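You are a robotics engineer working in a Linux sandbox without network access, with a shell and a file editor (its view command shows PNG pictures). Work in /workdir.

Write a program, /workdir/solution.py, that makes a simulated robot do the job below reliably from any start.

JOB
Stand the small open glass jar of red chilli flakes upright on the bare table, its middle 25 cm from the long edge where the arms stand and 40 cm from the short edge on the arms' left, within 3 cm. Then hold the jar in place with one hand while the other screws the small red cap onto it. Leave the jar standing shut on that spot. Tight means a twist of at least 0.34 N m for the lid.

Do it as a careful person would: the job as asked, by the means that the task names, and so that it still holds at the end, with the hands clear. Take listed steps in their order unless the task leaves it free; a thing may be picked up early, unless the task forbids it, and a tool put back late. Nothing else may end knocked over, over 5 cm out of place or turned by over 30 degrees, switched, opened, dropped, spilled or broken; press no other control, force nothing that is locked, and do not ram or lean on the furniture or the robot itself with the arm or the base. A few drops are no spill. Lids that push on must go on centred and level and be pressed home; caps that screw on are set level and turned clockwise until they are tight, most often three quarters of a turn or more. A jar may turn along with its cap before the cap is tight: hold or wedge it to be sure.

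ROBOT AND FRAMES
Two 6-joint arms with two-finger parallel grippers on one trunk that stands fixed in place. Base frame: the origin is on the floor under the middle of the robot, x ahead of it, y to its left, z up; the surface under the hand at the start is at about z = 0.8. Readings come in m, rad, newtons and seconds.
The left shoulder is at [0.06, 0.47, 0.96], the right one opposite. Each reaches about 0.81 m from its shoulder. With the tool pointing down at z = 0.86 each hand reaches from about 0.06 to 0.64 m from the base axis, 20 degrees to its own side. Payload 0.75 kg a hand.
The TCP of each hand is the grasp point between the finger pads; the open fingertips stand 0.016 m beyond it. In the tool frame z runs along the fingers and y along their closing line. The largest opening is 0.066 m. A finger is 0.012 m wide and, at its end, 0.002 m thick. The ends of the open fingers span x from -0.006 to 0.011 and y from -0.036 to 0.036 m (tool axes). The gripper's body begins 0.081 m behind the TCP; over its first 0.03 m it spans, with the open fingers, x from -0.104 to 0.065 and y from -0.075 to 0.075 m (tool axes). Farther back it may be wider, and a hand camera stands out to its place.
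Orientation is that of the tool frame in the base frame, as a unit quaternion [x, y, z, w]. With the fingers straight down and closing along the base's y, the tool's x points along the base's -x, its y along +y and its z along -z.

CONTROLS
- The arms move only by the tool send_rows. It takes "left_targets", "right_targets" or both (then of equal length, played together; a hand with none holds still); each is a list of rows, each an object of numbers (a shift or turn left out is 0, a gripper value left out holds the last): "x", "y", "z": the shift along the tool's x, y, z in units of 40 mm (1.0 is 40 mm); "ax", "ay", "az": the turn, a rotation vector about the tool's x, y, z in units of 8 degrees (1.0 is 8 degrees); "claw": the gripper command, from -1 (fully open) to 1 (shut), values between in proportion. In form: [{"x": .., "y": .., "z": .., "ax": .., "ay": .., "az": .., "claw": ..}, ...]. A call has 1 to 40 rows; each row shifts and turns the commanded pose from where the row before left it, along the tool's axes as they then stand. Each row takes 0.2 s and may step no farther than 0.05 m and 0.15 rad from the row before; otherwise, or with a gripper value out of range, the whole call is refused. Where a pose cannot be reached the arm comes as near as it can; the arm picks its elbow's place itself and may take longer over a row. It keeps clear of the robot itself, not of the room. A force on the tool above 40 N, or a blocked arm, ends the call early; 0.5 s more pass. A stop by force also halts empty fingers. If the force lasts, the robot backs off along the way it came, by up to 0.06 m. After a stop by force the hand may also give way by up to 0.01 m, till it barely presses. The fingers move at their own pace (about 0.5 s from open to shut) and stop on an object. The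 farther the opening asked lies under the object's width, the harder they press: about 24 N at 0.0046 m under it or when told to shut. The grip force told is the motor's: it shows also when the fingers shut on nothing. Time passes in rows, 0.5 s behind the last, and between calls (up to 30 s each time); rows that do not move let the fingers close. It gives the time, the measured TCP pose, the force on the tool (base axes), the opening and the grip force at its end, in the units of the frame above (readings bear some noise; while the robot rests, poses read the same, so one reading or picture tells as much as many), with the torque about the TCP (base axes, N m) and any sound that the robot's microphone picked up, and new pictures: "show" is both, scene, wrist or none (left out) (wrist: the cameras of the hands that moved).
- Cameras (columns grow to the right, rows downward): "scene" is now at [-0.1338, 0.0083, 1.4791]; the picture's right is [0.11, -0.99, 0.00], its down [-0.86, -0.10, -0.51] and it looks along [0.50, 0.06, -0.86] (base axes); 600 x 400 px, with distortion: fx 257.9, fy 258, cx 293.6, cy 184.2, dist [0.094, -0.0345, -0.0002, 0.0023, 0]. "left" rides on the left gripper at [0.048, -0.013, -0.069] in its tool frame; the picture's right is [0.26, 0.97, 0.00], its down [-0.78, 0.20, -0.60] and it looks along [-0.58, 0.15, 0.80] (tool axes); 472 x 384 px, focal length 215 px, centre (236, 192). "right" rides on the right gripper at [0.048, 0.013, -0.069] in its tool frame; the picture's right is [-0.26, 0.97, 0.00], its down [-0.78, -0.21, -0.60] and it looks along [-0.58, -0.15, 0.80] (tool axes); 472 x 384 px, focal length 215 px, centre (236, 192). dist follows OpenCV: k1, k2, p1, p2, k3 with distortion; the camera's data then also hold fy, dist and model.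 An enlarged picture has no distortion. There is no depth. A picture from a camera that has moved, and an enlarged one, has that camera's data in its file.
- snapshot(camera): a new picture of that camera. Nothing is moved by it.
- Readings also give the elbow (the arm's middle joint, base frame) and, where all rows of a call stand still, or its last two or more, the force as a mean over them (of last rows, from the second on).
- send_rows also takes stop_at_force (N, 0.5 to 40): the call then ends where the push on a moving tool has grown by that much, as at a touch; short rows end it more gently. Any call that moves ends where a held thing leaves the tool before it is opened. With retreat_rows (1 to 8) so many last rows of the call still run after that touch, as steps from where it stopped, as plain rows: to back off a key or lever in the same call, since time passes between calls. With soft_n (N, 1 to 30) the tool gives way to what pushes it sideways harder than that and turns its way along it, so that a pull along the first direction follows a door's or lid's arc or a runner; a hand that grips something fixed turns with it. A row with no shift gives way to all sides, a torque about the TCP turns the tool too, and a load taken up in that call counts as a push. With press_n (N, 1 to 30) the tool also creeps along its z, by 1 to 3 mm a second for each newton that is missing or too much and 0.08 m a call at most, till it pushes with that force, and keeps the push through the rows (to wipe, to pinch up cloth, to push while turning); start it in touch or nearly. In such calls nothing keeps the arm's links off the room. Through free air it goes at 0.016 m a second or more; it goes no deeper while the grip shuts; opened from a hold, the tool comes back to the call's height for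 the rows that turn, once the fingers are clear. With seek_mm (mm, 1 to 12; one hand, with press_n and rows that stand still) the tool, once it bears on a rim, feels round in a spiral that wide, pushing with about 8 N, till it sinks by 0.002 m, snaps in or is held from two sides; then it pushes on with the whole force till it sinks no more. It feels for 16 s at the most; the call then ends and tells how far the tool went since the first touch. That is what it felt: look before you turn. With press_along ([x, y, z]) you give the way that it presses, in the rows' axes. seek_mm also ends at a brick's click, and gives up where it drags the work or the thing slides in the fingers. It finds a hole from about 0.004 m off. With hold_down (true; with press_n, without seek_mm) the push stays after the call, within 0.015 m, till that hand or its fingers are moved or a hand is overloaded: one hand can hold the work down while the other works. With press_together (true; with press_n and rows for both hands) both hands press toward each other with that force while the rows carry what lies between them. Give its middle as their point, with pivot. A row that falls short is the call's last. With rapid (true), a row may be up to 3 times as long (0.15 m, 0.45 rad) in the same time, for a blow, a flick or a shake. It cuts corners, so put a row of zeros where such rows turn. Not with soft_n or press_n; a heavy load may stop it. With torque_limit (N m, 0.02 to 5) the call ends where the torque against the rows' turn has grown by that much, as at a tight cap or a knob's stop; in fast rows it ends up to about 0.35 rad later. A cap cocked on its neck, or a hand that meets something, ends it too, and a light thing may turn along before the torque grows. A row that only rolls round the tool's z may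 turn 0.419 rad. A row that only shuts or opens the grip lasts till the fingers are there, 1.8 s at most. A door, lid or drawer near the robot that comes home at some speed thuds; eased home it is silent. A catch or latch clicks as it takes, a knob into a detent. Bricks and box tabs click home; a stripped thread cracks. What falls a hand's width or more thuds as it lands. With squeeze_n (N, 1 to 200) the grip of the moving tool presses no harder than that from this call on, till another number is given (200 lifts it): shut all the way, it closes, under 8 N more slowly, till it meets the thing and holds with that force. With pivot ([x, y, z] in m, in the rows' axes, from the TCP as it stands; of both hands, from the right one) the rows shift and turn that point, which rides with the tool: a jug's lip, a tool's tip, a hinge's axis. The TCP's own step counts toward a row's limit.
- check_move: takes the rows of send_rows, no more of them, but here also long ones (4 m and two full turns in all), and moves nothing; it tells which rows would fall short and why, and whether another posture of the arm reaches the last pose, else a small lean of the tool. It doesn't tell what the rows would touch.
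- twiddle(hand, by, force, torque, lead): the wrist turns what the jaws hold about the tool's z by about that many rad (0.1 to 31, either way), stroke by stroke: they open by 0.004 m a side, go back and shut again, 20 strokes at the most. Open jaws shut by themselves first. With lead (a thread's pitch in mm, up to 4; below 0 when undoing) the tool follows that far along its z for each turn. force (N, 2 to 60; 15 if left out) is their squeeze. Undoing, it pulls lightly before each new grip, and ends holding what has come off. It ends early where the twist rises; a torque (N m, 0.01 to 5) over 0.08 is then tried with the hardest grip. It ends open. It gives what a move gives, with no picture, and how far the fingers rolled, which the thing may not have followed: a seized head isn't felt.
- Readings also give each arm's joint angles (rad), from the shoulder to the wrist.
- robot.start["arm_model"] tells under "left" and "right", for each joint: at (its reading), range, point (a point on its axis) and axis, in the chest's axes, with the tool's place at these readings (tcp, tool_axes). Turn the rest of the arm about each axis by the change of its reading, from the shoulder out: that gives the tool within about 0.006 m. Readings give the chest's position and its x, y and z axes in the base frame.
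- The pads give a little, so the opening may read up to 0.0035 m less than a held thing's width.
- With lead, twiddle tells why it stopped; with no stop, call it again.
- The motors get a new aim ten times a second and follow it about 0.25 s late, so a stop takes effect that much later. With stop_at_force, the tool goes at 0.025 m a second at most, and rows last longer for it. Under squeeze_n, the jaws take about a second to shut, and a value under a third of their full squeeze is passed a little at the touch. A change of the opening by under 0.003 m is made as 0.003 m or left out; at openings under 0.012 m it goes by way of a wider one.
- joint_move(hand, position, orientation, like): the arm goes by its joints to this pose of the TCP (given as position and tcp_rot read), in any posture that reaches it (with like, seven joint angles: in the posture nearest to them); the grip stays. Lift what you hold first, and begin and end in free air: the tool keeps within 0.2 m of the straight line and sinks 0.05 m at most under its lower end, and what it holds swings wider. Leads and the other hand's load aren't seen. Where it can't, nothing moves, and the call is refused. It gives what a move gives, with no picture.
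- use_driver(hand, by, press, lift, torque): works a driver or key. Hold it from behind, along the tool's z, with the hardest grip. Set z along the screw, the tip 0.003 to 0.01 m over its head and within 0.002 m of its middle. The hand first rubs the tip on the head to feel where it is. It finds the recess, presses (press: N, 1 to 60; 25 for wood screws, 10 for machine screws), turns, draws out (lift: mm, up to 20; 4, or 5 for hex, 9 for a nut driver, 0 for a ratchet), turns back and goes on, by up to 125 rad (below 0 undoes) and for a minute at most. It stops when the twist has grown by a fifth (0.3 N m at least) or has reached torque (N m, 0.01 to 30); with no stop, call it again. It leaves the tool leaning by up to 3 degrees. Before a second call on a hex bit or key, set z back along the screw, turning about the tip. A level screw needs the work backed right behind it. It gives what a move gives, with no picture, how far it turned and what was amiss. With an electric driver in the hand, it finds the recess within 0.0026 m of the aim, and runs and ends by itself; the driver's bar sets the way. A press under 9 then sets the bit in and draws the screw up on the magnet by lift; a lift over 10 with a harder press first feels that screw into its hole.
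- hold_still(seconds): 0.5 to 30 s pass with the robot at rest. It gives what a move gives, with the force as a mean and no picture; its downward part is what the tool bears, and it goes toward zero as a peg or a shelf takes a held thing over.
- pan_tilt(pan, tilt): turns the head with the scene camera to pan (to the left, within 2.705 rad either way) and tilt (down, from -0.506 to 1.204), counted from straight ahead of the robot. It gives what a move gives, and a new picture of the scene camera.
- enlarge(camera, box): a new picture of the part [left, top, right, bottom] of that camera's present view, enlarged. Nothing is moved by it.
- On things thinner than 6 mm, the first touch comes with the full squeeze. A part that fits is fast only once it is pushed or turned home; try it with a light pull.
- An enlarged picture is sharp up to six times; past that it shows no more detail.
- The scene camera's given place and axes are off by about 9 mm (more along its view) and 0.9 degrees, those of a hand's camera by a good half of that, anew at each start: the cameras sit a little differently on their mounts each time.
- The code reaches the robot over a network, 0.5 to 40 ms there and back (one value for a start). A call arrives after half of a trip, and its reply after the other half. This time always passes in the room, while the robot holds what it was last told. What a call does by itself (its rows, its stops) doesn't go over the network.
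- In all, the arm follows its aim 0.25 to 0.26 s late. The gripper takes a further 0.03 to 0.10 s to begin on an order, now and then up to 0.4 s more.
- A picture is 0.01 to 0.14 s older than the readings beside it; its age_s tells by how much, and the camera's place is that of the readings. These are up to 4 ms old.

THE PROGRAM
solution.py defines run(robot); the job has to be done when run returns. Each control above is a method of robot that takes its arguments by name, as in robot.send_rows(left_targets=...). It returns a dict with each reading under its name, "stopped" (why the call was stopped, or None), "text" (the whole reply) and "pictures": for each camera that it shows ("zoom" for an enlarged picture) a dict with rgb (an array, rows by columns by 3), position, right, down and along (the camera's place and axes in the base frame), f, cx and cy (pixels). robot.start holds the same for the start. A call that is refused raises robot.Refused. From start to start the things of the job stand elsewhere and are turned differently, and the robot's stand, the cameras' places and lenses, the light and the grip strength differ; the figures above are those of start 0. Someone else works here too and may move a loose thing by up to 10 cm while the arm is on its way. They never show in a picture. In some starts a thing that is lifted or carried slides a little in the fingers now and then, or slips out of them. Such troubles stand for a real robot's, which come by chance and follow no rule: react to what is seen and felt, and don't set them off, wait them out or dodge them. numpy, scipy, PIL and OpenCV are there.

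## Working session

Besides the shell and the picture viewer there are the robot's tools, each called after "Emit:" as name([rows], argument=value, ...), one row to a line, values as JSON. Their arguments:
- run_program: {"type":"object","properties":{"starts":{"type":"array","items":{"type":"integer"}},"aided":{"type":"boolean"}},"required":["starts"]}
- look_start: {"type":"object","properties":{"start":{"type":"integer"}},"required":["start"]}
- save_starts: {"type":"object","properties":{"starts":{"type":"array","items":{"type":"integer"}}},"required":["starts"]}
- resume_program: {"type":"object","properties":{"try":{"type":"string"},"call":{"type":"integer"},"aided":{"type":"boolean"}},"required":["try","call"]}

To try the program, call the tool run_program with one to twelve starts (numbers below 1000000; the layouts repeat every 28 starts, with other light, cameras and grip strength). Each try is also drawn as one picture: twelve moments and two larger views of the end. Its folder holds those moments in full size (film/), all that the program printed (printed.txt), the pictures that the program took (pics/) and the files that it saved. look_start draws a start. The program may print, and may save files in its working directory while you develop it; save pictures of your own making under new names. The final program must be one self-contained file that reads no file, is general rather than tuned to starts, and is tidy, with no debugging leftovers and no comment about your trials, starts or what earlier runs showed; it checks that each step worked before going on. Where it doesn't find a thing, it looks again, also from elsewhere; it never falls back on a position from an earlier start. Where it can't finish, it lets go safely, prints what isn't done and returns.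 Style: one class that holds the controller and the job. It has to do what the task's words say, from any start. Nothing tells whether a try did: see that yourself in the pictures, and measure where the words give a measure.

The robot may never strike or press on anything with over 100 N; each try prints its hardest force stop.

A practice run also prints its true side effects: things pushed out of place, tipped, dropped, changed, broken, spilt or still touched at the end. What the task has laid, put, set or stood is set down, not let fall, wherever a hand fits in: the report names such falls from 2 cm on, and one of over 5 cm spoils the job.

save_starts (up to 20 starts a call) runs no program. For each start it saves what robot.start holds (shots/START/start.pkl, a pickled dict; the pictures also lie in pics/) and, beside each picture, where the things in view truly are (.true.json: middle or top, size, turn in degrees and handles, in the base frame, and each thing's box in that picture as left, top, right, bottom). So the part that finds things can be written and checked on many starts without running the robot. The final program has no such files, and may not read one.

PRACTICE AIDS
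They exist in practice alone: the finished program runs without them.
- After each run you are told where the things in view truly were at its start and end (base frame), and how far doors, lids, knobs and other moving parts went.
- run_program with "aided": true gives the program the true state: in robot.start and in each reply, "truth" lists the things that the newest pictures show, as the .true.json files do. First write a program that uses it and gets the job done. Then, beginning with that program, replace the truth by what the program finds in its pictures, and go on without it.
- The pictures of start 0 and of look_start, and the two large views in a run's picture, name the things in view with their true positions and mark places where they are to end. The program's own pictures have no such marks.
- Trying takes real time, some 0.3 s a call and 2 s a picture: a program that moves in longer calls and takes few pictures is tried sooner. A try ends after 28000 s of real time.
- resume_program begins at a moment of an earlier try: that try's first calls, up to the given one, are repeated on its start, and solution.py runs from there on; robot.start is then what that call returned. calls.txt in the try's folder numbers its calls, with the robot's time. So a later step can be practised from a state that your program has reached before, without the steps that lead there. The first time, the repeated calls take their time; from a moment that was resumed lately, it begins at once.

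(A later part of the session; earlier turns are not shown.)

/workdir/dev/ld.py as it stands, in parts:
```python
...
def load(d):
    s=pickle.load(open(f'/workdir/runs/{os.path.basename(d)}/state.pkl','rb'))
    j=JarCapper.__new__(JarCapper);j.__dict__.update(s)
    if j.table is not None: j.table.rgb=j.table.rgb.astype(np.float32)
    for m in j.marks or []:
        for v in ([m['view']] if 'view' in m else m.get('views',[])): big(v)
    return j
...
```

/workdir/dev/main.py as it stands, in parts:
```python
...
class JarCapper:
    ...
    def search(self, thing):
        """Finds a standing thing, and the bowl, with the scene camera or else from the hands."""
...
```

```bash
cd /workdir; awk '/== seat_cap/{f=1} f' runs/025_start38/out.txt | cut -c1-190 | head -120
```

```text
== seat_cap #153 t 220.7
    drive #154 l send at [498.8 139.4 936.2] miss [ 0.2 -0.3  1.4] 0.2 F [-29.4, 20.6, -8.7] tw 0.01 rMz -0.01 gap 37.8 el 0.66 t 223.1
  gauge #156 off [ 0.6  0.9 10.7] tilts [ 0.1 -0. ] [-3.9 -1.6] [0.53 1.  ] held | truth [ 0.  0. 12.] 0 6 yaw -67.0 -91.0
    drive #157 l send at [499.2 139.1 931.8] miss [ 0.   0.1 -1.5] 0.4 F [-23.9, 16.7, -5.2] tw 0.00 rMz -0.03 gap 37.8 el 0.64 t 225.1
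  gauge #159 off [-0.3 -0.2  6.5] tilts [ 0.1 -0. ] [-3.  -0.9] [0.54 1.  ] held | truth [-1.  0.  7.] 0 3 yaw -67.0 -91.0
    drive #160 l send at [499.2 139.5 921. ] miss [-0.5 -0.1 -0.8] 0.2 F [-14.5, 12.0, -2.4] tw -0.02 rMz -0.03 gap 37.8 el 0.64 t 227.6
  gauge #162 off [-0.8  0.4 -4.2] tilts [0.1 0. ] [-1.5 -1.6] [0.54 1.  ] held | truth [-1.  0. -4.] 0 2 yaw -67.0 -91.0
    drive #163 l send at [499.3 139.5 917.1] miss [-0.5  0.4 -3. ] 0.5 F [5.3, -4.1, 6.7] tw 0.01 rMz 0.03 gap 37.8 el 0.65 t 229.7
== let_cap_settle #163 t 229.7
  gauge #167 off [  4.2  -0.7 -11.2] tilts [0. 0.] [-0.1  0.4] [0.52 1.  ] free | truth [  4.  -1. -10.] 0 0 yaw -67.0 -85.0
== screw_cap #167 t 232.2
== regrip_cap #167 t 232.2
    drive #168 l send at [499.  137.4 918.2] miss [ 0.1  2.3 -1.3] 0.9 F [-7.6, 5.3, -3.5] tw -0.07 rMz 0.04 gap 47.8 el 0.64 t 235.8
  gauge #170 off [  4.2   0.1 -11. ] tilts [0. 0.] [-0.8  0.7] [0.52 0.79] free | truth [  4.   0. -10.] 1 1 yaw -67.0 -84.0
    drive #171 l send at [500.  140.2 907.3] miss [0.8 0.5 0.7] 0.3 F [-11.9, 9.5, 1.2] tw 0.01 rMz 0.08 gap 47.7 el 0.63 t 238.4
  gauge #173 off [  4.5  -0.4 -11. ] tilts [0.1 0.1] [-1.   0.4] [0.53 0.6 ] free | truth [  4.  -1. -10.] 0 0 yaw -67.0 -84.0
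    drive #174 l send at [501.4 139.4 904.3] miss [0.3 0.5 2.9] 0.5 F [-30.0, 22.3, -6.2] tw -0.04 rMz 0.04 gap 47.7 el 0.62 t 240.2
  gauge #176 off [  5.   -0.3 -11.1] tilts [0. 0.] [-0.9  1.1] [0.53 0.61] free | truth [  4.   0. -10.] 0 0 yaw -67.0 -84.0
== shut cap #176 t 240.9
    drive #178 l send at [500.7 136.6 903.6] miss [ 1.5  2.6 -1.5] 2.9 F [-25.9, 14.2, 2.7] tw 0.74 rMz -0.58 gap 39.7 el 0.62 t 243.8
    drive #179 l send at [499.9 135.4 903.2] miss [ 0.6  1.3 -1.8] 1.5 F [11.5, -12.2, 14.2] tw 0.34 rMz -0.25 gap 39.7 el 0.62 t 244.5
    drive #180 l send at [499.  134.6 903. ] miss [ 0.7  0.9 -2. ] 1.8 F [6.0, -10.2, 12.8] tw 0.51 rMz -0.42 gap 39.7 el 0.62 t 245.4
    drive #181 l send at [498.4 134.2 902.7] miss [ 0.4  0.5 -1.9] 2.5 F [11.8, -13.2, 14.6] tw 0.71 rMz -0.57 gap 39.7 el 0.63 t 246.2
  gauge #183 off [  4.   -1.8 -10.7] tilts [-0.  0.] [-0.8  0.4] [0.54 0.72] held | truth [  4.  -2. -10.] 0 0 yaw -85.0 -102.0
Setback: the cap binds before it is down.
== regroup #183 t 246.9
   !#184 send_rows stopped in row 2 (left hand): the force on the tool passed its limit at 40 N (the readings are from after the stop); the commanded pose is now the measured one
    drive #186 l send at [499.  133.7 947. ] miss [-0.4  0.3 -2. ] 0.4 F [-4.2, 3.5, -10.3] tw -0.04 rMz -0.05 gap 65.4 el 0.57 t 251.8
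    drive #187 l send at [ 459.2  165.8 1000.7] miss [-0.3 -1.5 -0.7] 0.3 F [26.0, -20.9, 6.5] tw -0.05 rMz -0.04 gap 65.4 el 0.83 t 253.2
    drive #188 l send at [ 325.6  445.5 1144.9] miss [ 4.4 -3.8 -4.9] 1.0 F [13.0, -2.8, 9.2] tw -0.02 rMz -0.03 gap 65.4 el 1.58 t 256.9
    drive #190 r join at [496.  140.2 945.8] miss [ 0.6 -1.2 -0.8] 0.7 F [18.6, 21.7, -7.2]  rMz 0.04 gap 65.9 el 1.02 t 258.8
    drive #191 r join at [467.4  98.  999.3] miss [0.1 0.3 0.7] 0.3 F [14.3, 21.5, -3.3]  rMz -0.04 gap 65.9 el 1.33 t 259.8
    drive #192 r join at [ 326.5 -444.  1147.6] miss [ 3.5  2.1 -7.6] 2.5 F [13.4, 2.0, 9.4]  rMz -0.04 gap 65.9 el 1.57 t 262.8
== search jar #192 t 262.8
  locate #194 jar shares [0.76 0.76 0.76] foot [492.1 134.2 801.2] tilt [0. 0.] -truth [-0.9  1.2  1.2] (tilt 0)
  locate #195 cap shares [1. 1. 1.] foot [492.7 132.4 893.5] tilt [ 1.  -0.8] -truth [-4.2  1.3  3.5] (tilt 0)
== stand_jar #195 t 262.8
== search jar #195 t 262.8
  locate #197 jar shares [0.75 0.75 0.75] foot [492.1 134.2 801.2] tilt [0. 0.] -truth [-0.9  1.2  1.2] (tilt 0)
== choose_spot #197 t 262.8
  spot [498.7 138.1 800. ] bowl [ 0.442 -0.234  0.8  ] room 86.1
    drive #198 r join at [ 469.8  102.1 1014.7] miss [-0.5  0.3 -3.2] 1.4 F [-13.6, -17.5, 0.9]  rMz 0.06 gap 65.9 el 1.28 t 266.4
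    drive #199 r join at [490.4 135.2 938.2] miss [ 1.7 -1.  -0. ] 1.5 F [-15.3, -20.6, 3.6]  rMz 0.05 gap 65.9 el 1.08 t 267.4
== hold_jar #199 t 267.4
    drive #200 r send at [491.8 134.7 880.4] miss [ 0.3 -0.5 -1.3] 0.5 F [-14.2, -17.7, 6.7]  rMz -0.01 gap 65.9 el 1.07 t 268.6
  look #201 right unplaced change [ 0.1  0.2 -0. ] [ 0.1 -0.1  0. ] play 
  locate #201 jar shares [0.56 0.56] foot [492.1 133.  801.1] tilt [-0.  0.] -truth [-0.9  0.   1.1] (tilt 0) tcp-foot [-0.3  1.9 79.5] gap 65.9
    drive #202 r send at [491.6 133.2 863.3] miss [ 0.5 -0.2 -0.2] 0.7 F [-10.9, -12.0, 6.0]  rMz -0.02 gap 65.9 el 1.06 t 270.9
  locate #203 jar shares [0.6 0.6] foot [493.2 134.7 801.6] tilt [-0.  0.] -truth [0.2 1.7 1.6] (tilt 0) tcp-foot [-1.1 -1.8 61.2] gap 65.9
== shut jar #203 t 271.6
  locate #205 jar shares [0.59 0.59] foot [493.8 134.6 801.6] tilt [ 0. -0.] -truth [0.8 1.6 1.6] (tilt 0) tcp-foot [-0.9 -1.8 61.2] gap 41.1
== shift_jar #205 t 273.9
    drive #206 r send at [492.  131.3 880.9] miss [ 0.6  1.7 18.3] 1.8 F [16.7, 19.4, -4.7]  rMz 0.03 gap 41.3 el 1.08 t 275.5
  locate #207 jar shares [0.52 0.52 0.52] foot [490.5 129.2 800.8] tilt [0.9 1.5] -truth [-0.7  0.5  0.8] (tilt 0) tcp-foot [ 1.2  1.8 80.2] gap 41.3
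Setback: the jar has slid in the fingers.
== regroup #207 t 276.7
== set_down jar #207 t 276.7
    drive #208 r send at [489.7 130.3 881.2] miss [ 0.3 -1.  -3. ] 0.5 F [1.1, 4.7, 7.0]  rMz -0.07 gap 41.3 el 1.10 t 279.7
  locate #209 jar shares [0.52 0.52 0.52] foot [490.2 129.1 801.1] tilt [-0.7  0.3] -truth [-1.5 -0.7  1.1] (tilt 1) tcp-foot [-0.5  1.2 80.1] gap 41.3
    drive #212 r send at [490.1 129.8 938.9] miss [-0.2  0.6  6.1] 0.7 F [17.9, 21.3, -8.8]  rMz 0.02 gap 65.9 el 1.11 t 285.5
    drive #213 r send at [ 460.3   89.5 1002.2] miss [ 0.4  0.2 -2.2] 1.2 F [14.1, 19.5, -4.7]  rMz 0.03 gap 65.9 el 1.39 t 286.9
    drive #214 r join at [ 325.6 -442.  1147.2] miss [ 4.4  0.1 -7.2] 2.1 F [11.4, 1.6, 8.4]  rMz 0.02 gap 65.9 el 1.57 t 289.9
== search jar #214 t 289.9
  locate #216 jar shares [0.75 0.75 0.75] foot [490.6 131.6 801.2] tilt [0. 0.] -truth [-1.4  1.6  1.2] (tilt 0)
  locate #217 cap shares [1. 1. 1.] foot [491.2 129.7 893.9] tilt [ 0.7 -0.6] -truth [-4.7  0.6  3.9] (tilt 0)
== stand_jar #217 t 289.9
== search jar #217 t 289.9
  locate #219 jar shares [0.76 0.76 0.75] foot [490.8 131.6 801.1] tilt [0. 0.] -truth [-1.2  1.7  1.1] (tilt 0)
== choose_spot #219 t 289.9
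  spot [498.7 138.1 800. ] bowl [ 0.442 -0.234  0.8  ] room 86.1
    drive #220 r join at [ 468.3   99.3 1011.4] miss [-0.3  0.6  0. ] 0.8 F [-12.6, -18.2, 1.7]  rMz 0.02 gap 65.9 el 1.31 t 293.5
    drive #221 r send at [488.9 132.2 937.3] miss [ 1.9 -0.6  0.8] 0.4 F [-15.3, -19.6, 4.8]  rMz -0.02 gap 65.9 el 1.10 t 295.1
== hold_jar #221 t 295.1
    drive #222 r send at [491.3 130.3 877.9] miss [-0.6  1.3  1.2] 0.1 F [-16.3, -18.4, 7.7]  rMz -0.02 gap 65.9 el 1.09 t 296.2
  look #223 right 25 change [ 0.4  0.4 -1.5] [ 0.  -0.1 -0. ] play [ 0.   0.1 -0.  -0.  -0.1 -0.2]
  locate #223 jar shares [0.56 0.56] foot [491.3 130.6 799.7] tilt [-0. -0.] -truth [-0.7  0.6 -0.3] (tilt 0) tcp-foot [ 0.5  0.3 77. ] gap 65.9
    drive #224 r send at [493.9 130.  863.1] miss [-2.6  0.6 -1.4] 0.7 F [-11.1, -14.6, 7.5]  rMz 0.03 gap 65.9 el 1.08 t 298.4
    drive #225 r send at [490.9 129.  857.7] miss [0.4 1.6 4. ] 0.6 F [5.3, 4.8, 4.9]  rMz 0.10 gap 65.9 el 1.09 t 299.3
    drive #226 r send at [490.9 129.4 857.6] miss [0.5 1.2 4.1] 0.7 F [-16.7, -19.0, 5.4]  rMz -0.08 gap 65.9 el 1.09 t 300.2
    drive #227 r send at [491.5 130.5 859.3] miss [-0.2  0.1  2.4] 0.6 F [-16.3, -18.6, 4.7]  rMz -0.05 gap 65.9 el 1.08 t 301.0
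  locate #228 jar shares [0.61 0.61] foot [492.2 132.3 800.3] tilt [-0. -0.] -truth [0.2 2.3 0.3] (tilt 0) tcp-foot [-0.5 -1.7 59.1] gap 65.9
== shut jar #228 t 301.7
  locate #230 jar shares [0.57 0.57] foot [492.  132.5 800.4] tilt [ 0. -0.] -truth [0.  1.5 0.4] (tilt 0) tcp-foot [-0.7 -1.4 59.6] gap 41.0
== shift_jar #230 t 303.9
    drive #231 r send at [491.5 129.5 880.1] miss [-0.4  1.8 17.5] 1.6 F [15.3, 16.8, -4.6]  rMz 0.07 gap 41.4 el 1.10 t 305.6
  locate #232 jar shares [0.52 0.52 0.52] foot [490.6 127.7 799.9] tilt [0.6 1.5] -truth [-0.9  1.  -0.1] (tilt 0) tcp-foot [ 0.9  1.8 80.3] gap 41.3
Setback: the jar has slid in the fingers.
== regroup #232 t 306.3
== set_down jar #232 t 306.3
    drive #233 r send at [490.5 127.5 880.3] miss [-0.2  0.2 -2.1] 0.4 F [15.3, 21.8, -4.0]  rMz -0.04 gap 41.3 el 1.12 t 308.1
  locate #234 jar shares [0.52 0.52 0.52] foot [490.3 126.  800.6] tilt [-0. -0.] -truth [-0.7 -1.  -0.4] (tilt 1) tcp-foot [ 0.7  1.1 80.5] gap 41.3
    drive #237 r send at [491.1 127.2 941.5] miss [-0.1 -0.2  3.5] 0.2 F [18.1, 20.2, -8.7]  rMz 0.00 gap 65.9 el 1.12 t 313.3
    drive #238 r send at [ 460.7   87.  1000.8] miss [ 1.  -0.5 -0.8] 0.2 F [15.5, 19.1, -3.7]  rMz 0.06 gap 65.9 el 1.41 t 314.7
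    drive #239 r join at [ 325.8 -445.  1148.2] miss [ 4.2  3.1 -8.2] 2.1 F [12.4, 0.6, 8.3]  rMz -0.03 gap 65.9 el 1.57 t 317.7
== search jar #239 t 317.7
  locate #241 jar shares [0.76 0.76 0.76] foot [490.6 129.3 801.4] tilt [0. 0.] -truth [-1.4  1.3  1.4] (tilt 0)
  locate #242 cap shares [1. 1. 1.] foot [491.2 127.5 894. ] tilt [ 0.8 -0.5] -truth [-4.7  0.5  4. ] (tilt 0)
== stand_jar #242 t 317.7
== search jar #242 t 317.7
  locate #244 jar shares [0.76 0.76 0.76] foot [490.8 129.3 801.2] tilt [0. 0.] -truth [-1.2  1.3  1.2] (tilt 0)
== choose_spot #244 t 317.7
  spot [498.7 138.1 800. ] bowl [ 0.442 -0.232  0.8  ] room 84.3
    drive #245 r join at [ 468.8   97.6 1013.6] miss [-0.8 -0.  -2. ] 0.2 F [-12.6, -17.3, 1.7]  rMz 0.01 gap 65.9 el 1.31 t 321.4
    drive #246 r send at [489.8 129.7 938.4] miss [ 1.  -0.4 -0.2] 0.2 F [-15.0, -20.3, 4.9]  rMz 0.04 gap 65.9 el 1.11 t 323.0
== hold_jar #246 t 323.0
    drive #247 r send at [491.3 130.  879. ] miss [-0.5 -0.7  0.2] 0.3 F [-14.6, -20.4, 7.4]  rMz 0.03 gap 65.9 el 1.10 t 324.1
  look #248 right unplaced change [0.1 0.2 0.2] [ 0.2  0.  -0.1] play 
  locate #248 jar shares [0.54 0.53] foot [491.4 128.2 800. ] tilt [ 0. -0.] -truth [-0.6  0.2  0. ] (tilt 0) tcp-foot [ 0.   2.  79.3] gap 65.9
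    drive #249 r send at [491.8 128.5 862.2] miss [-0.3 -0.4 -0.1] 0.3 F [-13.9, -15.1, 7.2]  rMz -0.04 gap 65.9 el 1.10 t 326.3
  locate #250 jar shares [0.61 0.61] foot [492.5 129.9 800.4] tilt [-0.  0.] -truth [0.5 1.9 0.4] (tilt 0) tcp-foot [-0.6 -1.3 61.6] gap 65.9
== shut jar #250 t 327.0
  locate #252 jar shares [0.61 0.61] foot [493.3 129.6 800.5] tilt [ 0. -0.] -truth [0.3 1.6 0.5] (tilt 0) tcp-foot [-0.7 -1.2 61.7] gap 41.0
== shift_jar #252 t 329.3
    drive #253 r send at [490.9 128.2 877.1] miss [ 1.5  0.4 22.6] 2.0 F [17.7, 21.2, -13.5]  rMz 0.05 gap 41.0 el 1.10 t 331.0
  locate #254 jar shares [0.58 0.58 0.58] foot [490.2 127.5 815.2] tilt [1.2 1.7] -truth [0.2 2.  0.2] (tilt 2) tcp-foot [ 0.5  0.4 61.8] gap 41.0
    drive #255 r send at [496.4 136.8 896.1] miss [1.2 0.2 3.8] 0.3 F [-17.8, -24.0, 4.6]  rMz 0.03 gap 41.0 el 1.04 t 333.6
  locate #256 jar shares [0.63 0.63 0.63] foot [497.  138.2 834.3] tilt [0.1 0.1] -truth [0.1 2.2 0.3] (tilt 0) tcp-foot [-0.7 -1.3 61.8] gap 41.0
== set_down jar #256 t 334.3
    drive #257 r send at [494.8 138.6 862.1] miss [ 1.1 -1.6 -2.3] 0.4 F [-13.3, -15.6, 6.4]  rMz -0.07 gap 41.0 el 1.02 t 337.1
  locate #258 jar shares [0.6 0.6 0.6] foot [496.1 140.1 800.3] tilt [-0.5  0. ] -truth [0.7 2.2 0.3] (tilt 1) tcp-foot [-1.3 -1.4 61.8] gap 41.0
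```

```bash
cd /workdir; awk '/== seat_cap/{f=1} f' runs/025_start54/out.txt | cut -c1-175 | grep -v '^  locate' | awk '/== let_cap_settle/{g=1} g' | head -75
```

```text
== let_cap_settle #166 t 209.9
  gauge #170 off [ -0.4  -0.8 -11.7] tilts [ 0.  -0.1] [ 0.1 -1.3] [0.58 0.99] free | truth [  0.   0. -12.] 1 1 yaw -63.0 -91.0
== screw_cap #170 t 212.4
== regrip_cap #170 t 212.4
    drive #171 l send at [493.6 138.2 913. ] miss [-0.2  0.1 -3.5] 0.3 F [0.1, 0.5, 1.5] tw -0.01 rMz 0.00 gap 47.9 el 0.80 t 216.0
  gauge #173 off [ -0.3  -0.7 -11.7] tilts [ 0.  -0.1] [ 0.2 -1.2] [0.59 0.67] free | truth [  0.  -1. -12.] 1 1 yaw -63.0 -91.0
== shut cap #173 t 216.8
    drive #175 l send at [494.1 138.4 912.4] miss [-0.6 -0.  -1.9] 0.3 F [-10.7, 8.5, 3.3] tw 0.06 rMz -0.08 gap 38.4 el 0.80 t 219.2
    drive #176 l send at [494.4 138.8 911.5] miss [-0.4 -0.3 -1.3] 0.4 F [-0.4, 0.9, 7.5] tw 0.11 rMz -0.03 gap 38.4 el 0.80 t 220.4
    drive #177 l send at [495.  138.9 910.7] miss [-0.7 -0.  -1.4] 0.3 F [-10.1, 8.2, 4.6] tw 0.06 rMz -0.06 gap 38.4 el 0.79 t 221.6
    drive #178 l send at [495.3 139.1 910.2] miss [-0.4 -0.  -1.7] 0.3 F [-0.9, 0.6, 8.8] tw 0.11 rMz 0.01 gap 38.4 el 0.79 t 222.7
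    drive #179 l send at [495.7 138.6 909.1] miss [-0.5  0.6 -1.1] 0.4 F [10.1, -8.8, 11.7] tw 0.07 rMz -0.02 gap 38.4 el 0.79 t 223.8
    drive #180 l send at [495.8 138.3 907.1] miss [-0.2  0.3 -0.2] 0.4 F [16.0, -12.3, 12.3] tw 0.07 rMz -0.04 gap 38.4 el 0.80 t 225.0
== regrip_cap #180 t 225.0
    drive #183 l send at [494.1 138.9 907. ] miss [0.3 0.3 0.5] 0.4 F [-5.6, 4.8, 0.5] tw -0.03 rMz -0.04 gap 48.2 el 0.80 t 230.0
  gauge #185 off [  0.3   0.4 -14. ] tilts [0. 0.] [1.7 1.2] [0.58 0.57] free | truth [  2.   0. -12.] 2 2 yaw -63.0 -176.0
    drive #186 l send at [495.5 139.9 908.6] miss [-0.8 -0.4  1.5] 0.5 F [25.7, -21.7, 3.5] tw 0.06 rMz -0.02 gap 48.2 el 0.80 t 233.0
  gauge #188 off [  0.    0.4 -13.8] tilts [0. 0.] [1.7 1.6] [0.57 0.61] free | truth [  1.   0. -12.] 2 2 yaw -63.0 -176.0
== shut cap #188 t 233.7
    drive #190 l send at [495.9 140.6 908.8] miss [-0.5 -0.4 -2. ] 0.3 F [-20.7, 16.6, 1.5] tw 0.09 rMz -0.02 gap 38.1 el 0.81 t 236.2
    drive #191 l send at [496.8 140.4 908.3] miss [-1.1  0.3 -1.6] 0.4 F [4.7, -4.2, 7.7] tw 0.09 rMz -0.01 gap 38.1 el 0.80 t 237.4
    drive #192 l send at [496.7 140.4 907.6] miss [-0.   0.1 -1.6] 0.3 F [-10.4, 8.0, 2.5] tw 0.09 rMz -0.02 gap 38.1 el 0.80 t 238.5
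    drive #193 l send at [496.9 140.1 907.1] miss [-0.3  0.4 -1.6] 0.5 F [-13.8, 10.4, 3.0] tw 0.11 rMz -0.04 gap 38.1 el 0.80 t 239.7
    drive #194 l send at [496.7 139.6 906.6] miss [ 0.1  0.6 -1.7] 0.4 F [-3.3, 1.0, 5.4] tw 0.11 rMz -0.06 gap 38.1 el 0.80 t 240.8
    drive #195 l send at [496.2 139.3 906.1] miss [ 0.3  0.4 -1.7] 0.2 F [-16.5, 11.5, 2.3] tw 0.04 rMz -0.09 gap 38.1 el 0.80 t 242.0
== regrip_cap #195 t 242.0
    drive #198 l send at [494.7 139.6 905.2] miss [ 1.4 -0.4  0.7] 0.4 F [-6.3, 4.8, 1.1] tw -0.01 rMz -0.05 gap 48.2 el 0.80 t 246.8
  gauge #200 off [  0.6   0.3 -15.2] tilts [0.1 0. ] [2.9 1.8] [0.57 0.56] free | truth [  2.   1. -14.] 3 3 yaw -63.0 100.0
    drive #201 l send at [494.  141.9 907.7] miss [ 1.8 -1.8  2.5] 1.0 F [22.4, -17.1, 0.9] tw 0.00 rMz -0.01 gap 48.2 el 0.80 t 249.8
  gauge #203 off [  0.4   0.1 -15.5] tilts [0. 0.] [2.7 1.5] [0.56 0.63] free | truth [  2.   1. -13.] 3 3 yaw -63.0 100.0
    drive #204 l send at [497.1 139.5 908.9] miss [-1.4  0.4  2.1] 0.3 F [26.8, -20.1, 3.2] tw -0.01 rMz -0.02 gap 48.2 el 0.80 t 251.9
  gauge #206 off [  0.4   0.2 -15.3] tilts [0. 0.] [3.  1.2] [0.54 0.62] free | truth [  2.   1. -14.] 3 3 yaw -63.0 100.0
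    drive #207 l send at [496.2 138.7 915. ] miss [-0.2  1.  -3.1] 0.7 F [27.3, -19.9, 3.2] tw -0.04 rMz -0.05 gap 48.2 el 0.81 t 254.1
  gauge #209 off [  0.4   0.2 -15.3] tilts [0.1 0. ] [3.  1.6] [0.56 0.69] free | truth [  2.   0. -13.] 3 3 yaw -63.0 100.0
    drive #210 l send at [495.4 140.2 909.7] miss [0.3 0.1 2.3] 0.3 F [-15.4, 10.7, -2.9] tw 0.01 rMz -0.04 gap 48.2 el 0.81 t 257.2
== shut cap #210 t 257.2
    drive #212 l send at [496.5 140.  908.8] miss [-1.1  0.3 -1.5] 0.5 F [-21.5, 16.9, 0.4] tw 0.07 rMz 0.03 gap 37.8 el 0.80 t 259.9
    drive #213 l send at [496.8 140.  908.1] miss [-0.5  0.1 -1.5] 0.4 F [-7.6, 4.4, 4.8] tw 0.09 rMz -0.02 gap 37.8 el 0.80 t 261.0
    drive #214 l send at [497.2 139.7 907.5] miss [-0.5  0.4 -1.6] 0.4 F [4.6, -3.7, 10.1] tw 0.08 rMz -0.02 gap 37.8 el 0.80 t 262.2
    drive #215 l send at [497.  139.6 906.8] miss [ 0.   0.2 -1.5] 0.2 F [-11.8, 8.1, 2.8] tw 0.10 rMz -0.01 gap 37.8 el 0.80 t 263.5
    drive #216 l send at [497.5 138.9 906.3] miss [-0.6  0.7 -1.7] 0.5 F [11.0, -8.0, 12.2] tw 0.13 rMz -0.08 gap 37.8 el 0.80 t 264.7
    drive #217 l send at [497.2 139.1 905.7] miss [ 0.2 -0.1 -1.6] 1.3 F [-15.8, 10.1, 1.5] tw 0.39 rMz -0.32 gap 37.8 el 0.80 t 265.8
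    drive #218 l send at [497.5 138.5 904.7] miss [-0.5  0.7 -1.2] 1.5 F [17.4, -15.8, 14.1] tw 0.39 rMz -0.38 gap 37.8 el 0.80 t 266.6
== regrip_cap #218 t 266.6
    drive #221 l send at [496.7 138.4 903.8] miss [-0.3  1.1  0.5] 0.3 F [11.7, -8.4, 5.1] tw -0.06 rMz -0.05 gap 47.9 el 0.80 t 271.4
  gauge #223 off [  0.6   0.3 -15.8] tilts [0. 0.] [2.3 2.2] [0.56 0.57] free | truth [  2.   1. -14.] 3 3 yaw -63.0 16.0
    drive #224 l send at [494.6 140.  903.9] miss [ 1.7 -1.2  5.8] 1.2 F [7.2, -5.5, -5.4] tw 0.06 rMz -0.04 gap 47.9 el 0.80 t 274.4
  gauge #226 off [  0.5   0.3 -16.1] tilts [0.1 0. ] [2.5 1.8] [0.56 0.56] free | truth [  2.   1. -14.] 3 3 yaw -63.0 16.0
    drive #227 l send at [496.9 138.4 911.4] miss [-0.8  1.  -1.2] 0.4 F [18.1, -14.7, -0.1] tw -0.04 rMz -0.04 gap 47.9 el 0.80 t 276.5
  gauge #229 off [  0.3   0.2 -16.3] tilts [0. 0.] [2.7 2. ] [0.54 0.74] free | truth [  2.   1. -15.] 3 3 yaw -63.0 16.0
    drive #230 l send at [495.  139.8 913.1] miss [ 0.9  0.  -2.3] 0.1 F [1.8, -1.1, -4.1] tw 0.02 rMz -0.03 gap 47.9 el 0.80 t 278.5
  gauge #232 off [  0.4   0.2 -16.2] tilts [0.1 0. ] [2.1 2.2] [0.55 0.67] free | truth [  2.   1. -14.] 2 2 yaw -63.0 16.0
== shut cap #232 t 279.2
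    drive #234 l send at [494.8 139.  913.4] miss [ 0.5  0.6 -2.2] 0.9 F [-12.7, 8.2, 3.8] tw 0.31 rMz -0.25 gap 37.8 el 0.80 t 282.1
    drive #235 l send at [494.6 137.7 912.9] miss [ 0.   1.5 -1.6] 0.9 F [6.9, -6.7, 12.1] tw 0.32 rMz -0.25 gap 37.8 el 0.79 t 282.9
    drive #236 l send at [495.  137.6 911.5] miss [-0.5  0.2 -0.8] 1.4 F [14.4, -12.8, 13.4] tw 0.42 rMz -0.32 gap 37.8 el 0.80 t 283.6
    drive #237 l send at [494.7 138.1 911. ] miss [ 0.2 -0.4 -1.7] 1.4 F [4.9, -4.8, 10.0] tw 0.50 rMz -0.42 gap 37.8 el 0.80 t 284.3
    drive #238 l send at [494.3 137.3 910.5] miss [ 0.2  0.9 -1.8] 0.4 F [6.4, -6.3, 10.3] tw 0.13 rMz -0.12 gap 37.8 el 0.80 t 285.1
    drive #239 l send at [493.3 136.2 909.3] miss [ 1.   1.2 -1. ] 1.1 F [2.5, -4.4, 8.0] tw 0.49 rMz -0.42 gap 37.8 el 0.80 t 286.9
    drive #240 l send at [493.1 137.2 908.9] miss [ 0.  -0.9 -1.7] 1.7 F [-21.5, 15.0, 0.9] tw 0.53 rMz -0.51 gap 37.8 el 0.80 t 287.7
  gauge #242 off [  1.    1.8 -16.9] tilts [ 0. -0.] [5.4 5.2] [0.41 0.82] held | truth [  4.   4. -15.] 7 7 yaw -89.0 -17.0
== regroup #242 t 288.4
    drive #245 l send at [493.7 136.2 942.5] miss [-0.9  0.6  2.5] 0.3 F [-26.8, 19.9, -7.8] tw -0.05 rMz -0.02 gap 65.8 el 0.65 t 291.9
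    drive #246 l send at [453.2 168.5 998.8] miss [-0.  -1.1  1.2] 0.4 F [22.6, -18.4, 8.2] tw 0.04 rMz -0.05 gap 65.8 el 0.95 t 293.5
    drive #247 l send at [ 329.   445.8 1141.6] miss [ 1.  -4.  -1.6] 1.6 F [13.1, -1.5, 7.8] tw 0.04 rMz 0.03 gap 65.8 el 1.57 t 296.8
    drive #249 r send at [498.9 139.3 941.4] miss [-0.1  1.1  3.6] 0.6 F [9.3, 13.9, -7.1]  rMz 0.02 gap 66.1 el 1.02 t 300.1
    drive #250 r send at [ 468.5  100.7 1001.1] miss [ 1.1 -0.9 -1.1] 0.1 F [12.8, 17.4, -2.9]  rMz 0.01 gap 66.1 el 1.32 t 301.5
    drive #251 r join at [ 325.3 -443.1 1147.7] miss [ 4.7  1.3 -7.7] 2.0 F [11.7, 2.7, 5.9]  rMz 0.00 gap 66.1 el 1.57 t 304.5
== search jar #251 t 304.5
The jar stands shut on its spot.
```

```bash
cd /workdir; cat > dev/t.py <<'E'
import pickle,sys,glob,numpy as np
for d in sorted(glob.glob('/workdir/runs/02[45]_*')):
    L=pickle.load(open(d+'/log.pkl','rb'));T=open(d+'/out.txt').read()
    import re
    m=re.search(r'== seat_cap #(\d+)',T)
    if not m: continue
    a=int(m.group(1));e=re.search(r'== regroup #(\d+)',T[m.end():]);b=int(e.group(1))
    s=re.search(r'== screw_cap #(\d+)',T);s=int(s.group(1))
    zs=[];gs=[];rz=[]
    for i in range(a,b+1):
        o=L[i][2];t={x['name']:x for x in o.get('truth') or []}
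        if 'spice jar' in t: zs.append((i,t['spice jar']['centre'][2]))
        if 'right_finger_gap' in o: gs.append(o['right_finger_gap']);rz.append(o['right_position'][2])
    print(d[-11:],'jar z max %.0f'%(1e3*max(z for i,z in zs)-850),'at screw start %.0f'%(1e3*[z for i,z in zs if i<=s][-1]-850),'last %.0f'%(1e3*zs[-1][1]-850),'gap %.1f..%.1f'%(1e3*max(gs),1e3*min(gs)),'right dz %.1f %.1f'%(1e3*(min(rz)-rz[0]),1e3*(max(rz)-rz[0])))
E
python3 dev/t.py
```

```text
024_start10 jar z max 0 at screw start 0 last 0 gap 41.3..41.3 right dz -0.1 0.5
024_start11 jar z max 0 at screw start 0 last 0 gap 40.7..39.9 right dz -1.1 0.1
024_start12 jar z max 0 at screw start 0 last 0 gap 39.6..39.1 right dz -0.3 0.4
024_start13 jar z max 0 at screw start 0 last 0 gap 39.8..39.4 right dz -0.3 0.3
024_start14 jar z max 0 at screw start 0 last 0 gap 40.0..40.0 right dz -0.2 0.2
024_start20 jar z max 0 at screw start 0 last 0 gap 39.6..39.6 right dz -0.2 0.3
024_start23 jar z max 0 at screw start 0 last 0 gap 39.9..39.7 right dz -0.3 0.1
024_start24 jar z max 0 at screw start 0 last 0 gap 41.0..41.0 right dz -0.3 0.2
024_start25 jar z max 1 at screw start 0 last 0 gap 39.7..39.4 right dz -0.3 0.3
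024_start26 jar z max 0 at screw start 0 last 0 gap 41.4..41.4 right dz -0.5 0.1
/024_start8 jar z max 1 at screw start 0 last 0 gap 41.1..41.1 right dz 0.0 1.0
/024_start9 jar z max 1 at screw start 0 last 0 gap 41.0..40.5 right dz -0.8 0.0
025_start28 jar z max 0 at screw start 0 last 0 gap 41.2..41.1 right dz -0.6 0.0
025_start29 jar z max 0 at screw start 0 last 0 gap 41.3..41.3 right dz -0.2 0.3
025_start30 jar z max 0 at screw start 0 last 0 gap 40.9..40.0 right dz -1.6 0.1
025_start31 jar z max 0 at screw start 0 last 0 gap 41.3..41.3 right dz -0.2 0.1
025_start32 jar z max 0 at screw start 0 last 0 gap 40.2..39.9 right dz -0.4 0.1
025_start33 jar z max 10 at screw start 8 last 4 gap 41.3..41.1 right dz -1.5 8.5
025_start34 jar z max 0 at screw start 0 last 0 gap 40.8..40.0 right dz -0.5 0.2
025_start35 jar z max 0 at screw start 0 last 0 gap 41.5..41.5 right dz -0.4 0.0
025_start38 jar z max 0 at screw start 0 last 0 gap 41.0..38.6 right dz -0.7 0.0
025_start54 jar z max 9 at screw start 7 last 4 gap 40.3..38.1 right dz -0.9 7.6
025_start59 jar z max 1 at screw start 0 last 0 gap 40.9..40.9 right dz -0.6 0.3
025_start87 jar z max 0 at screw start 0 last 0 gap 41.2..40.9 right dz -0.4 0.0
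```

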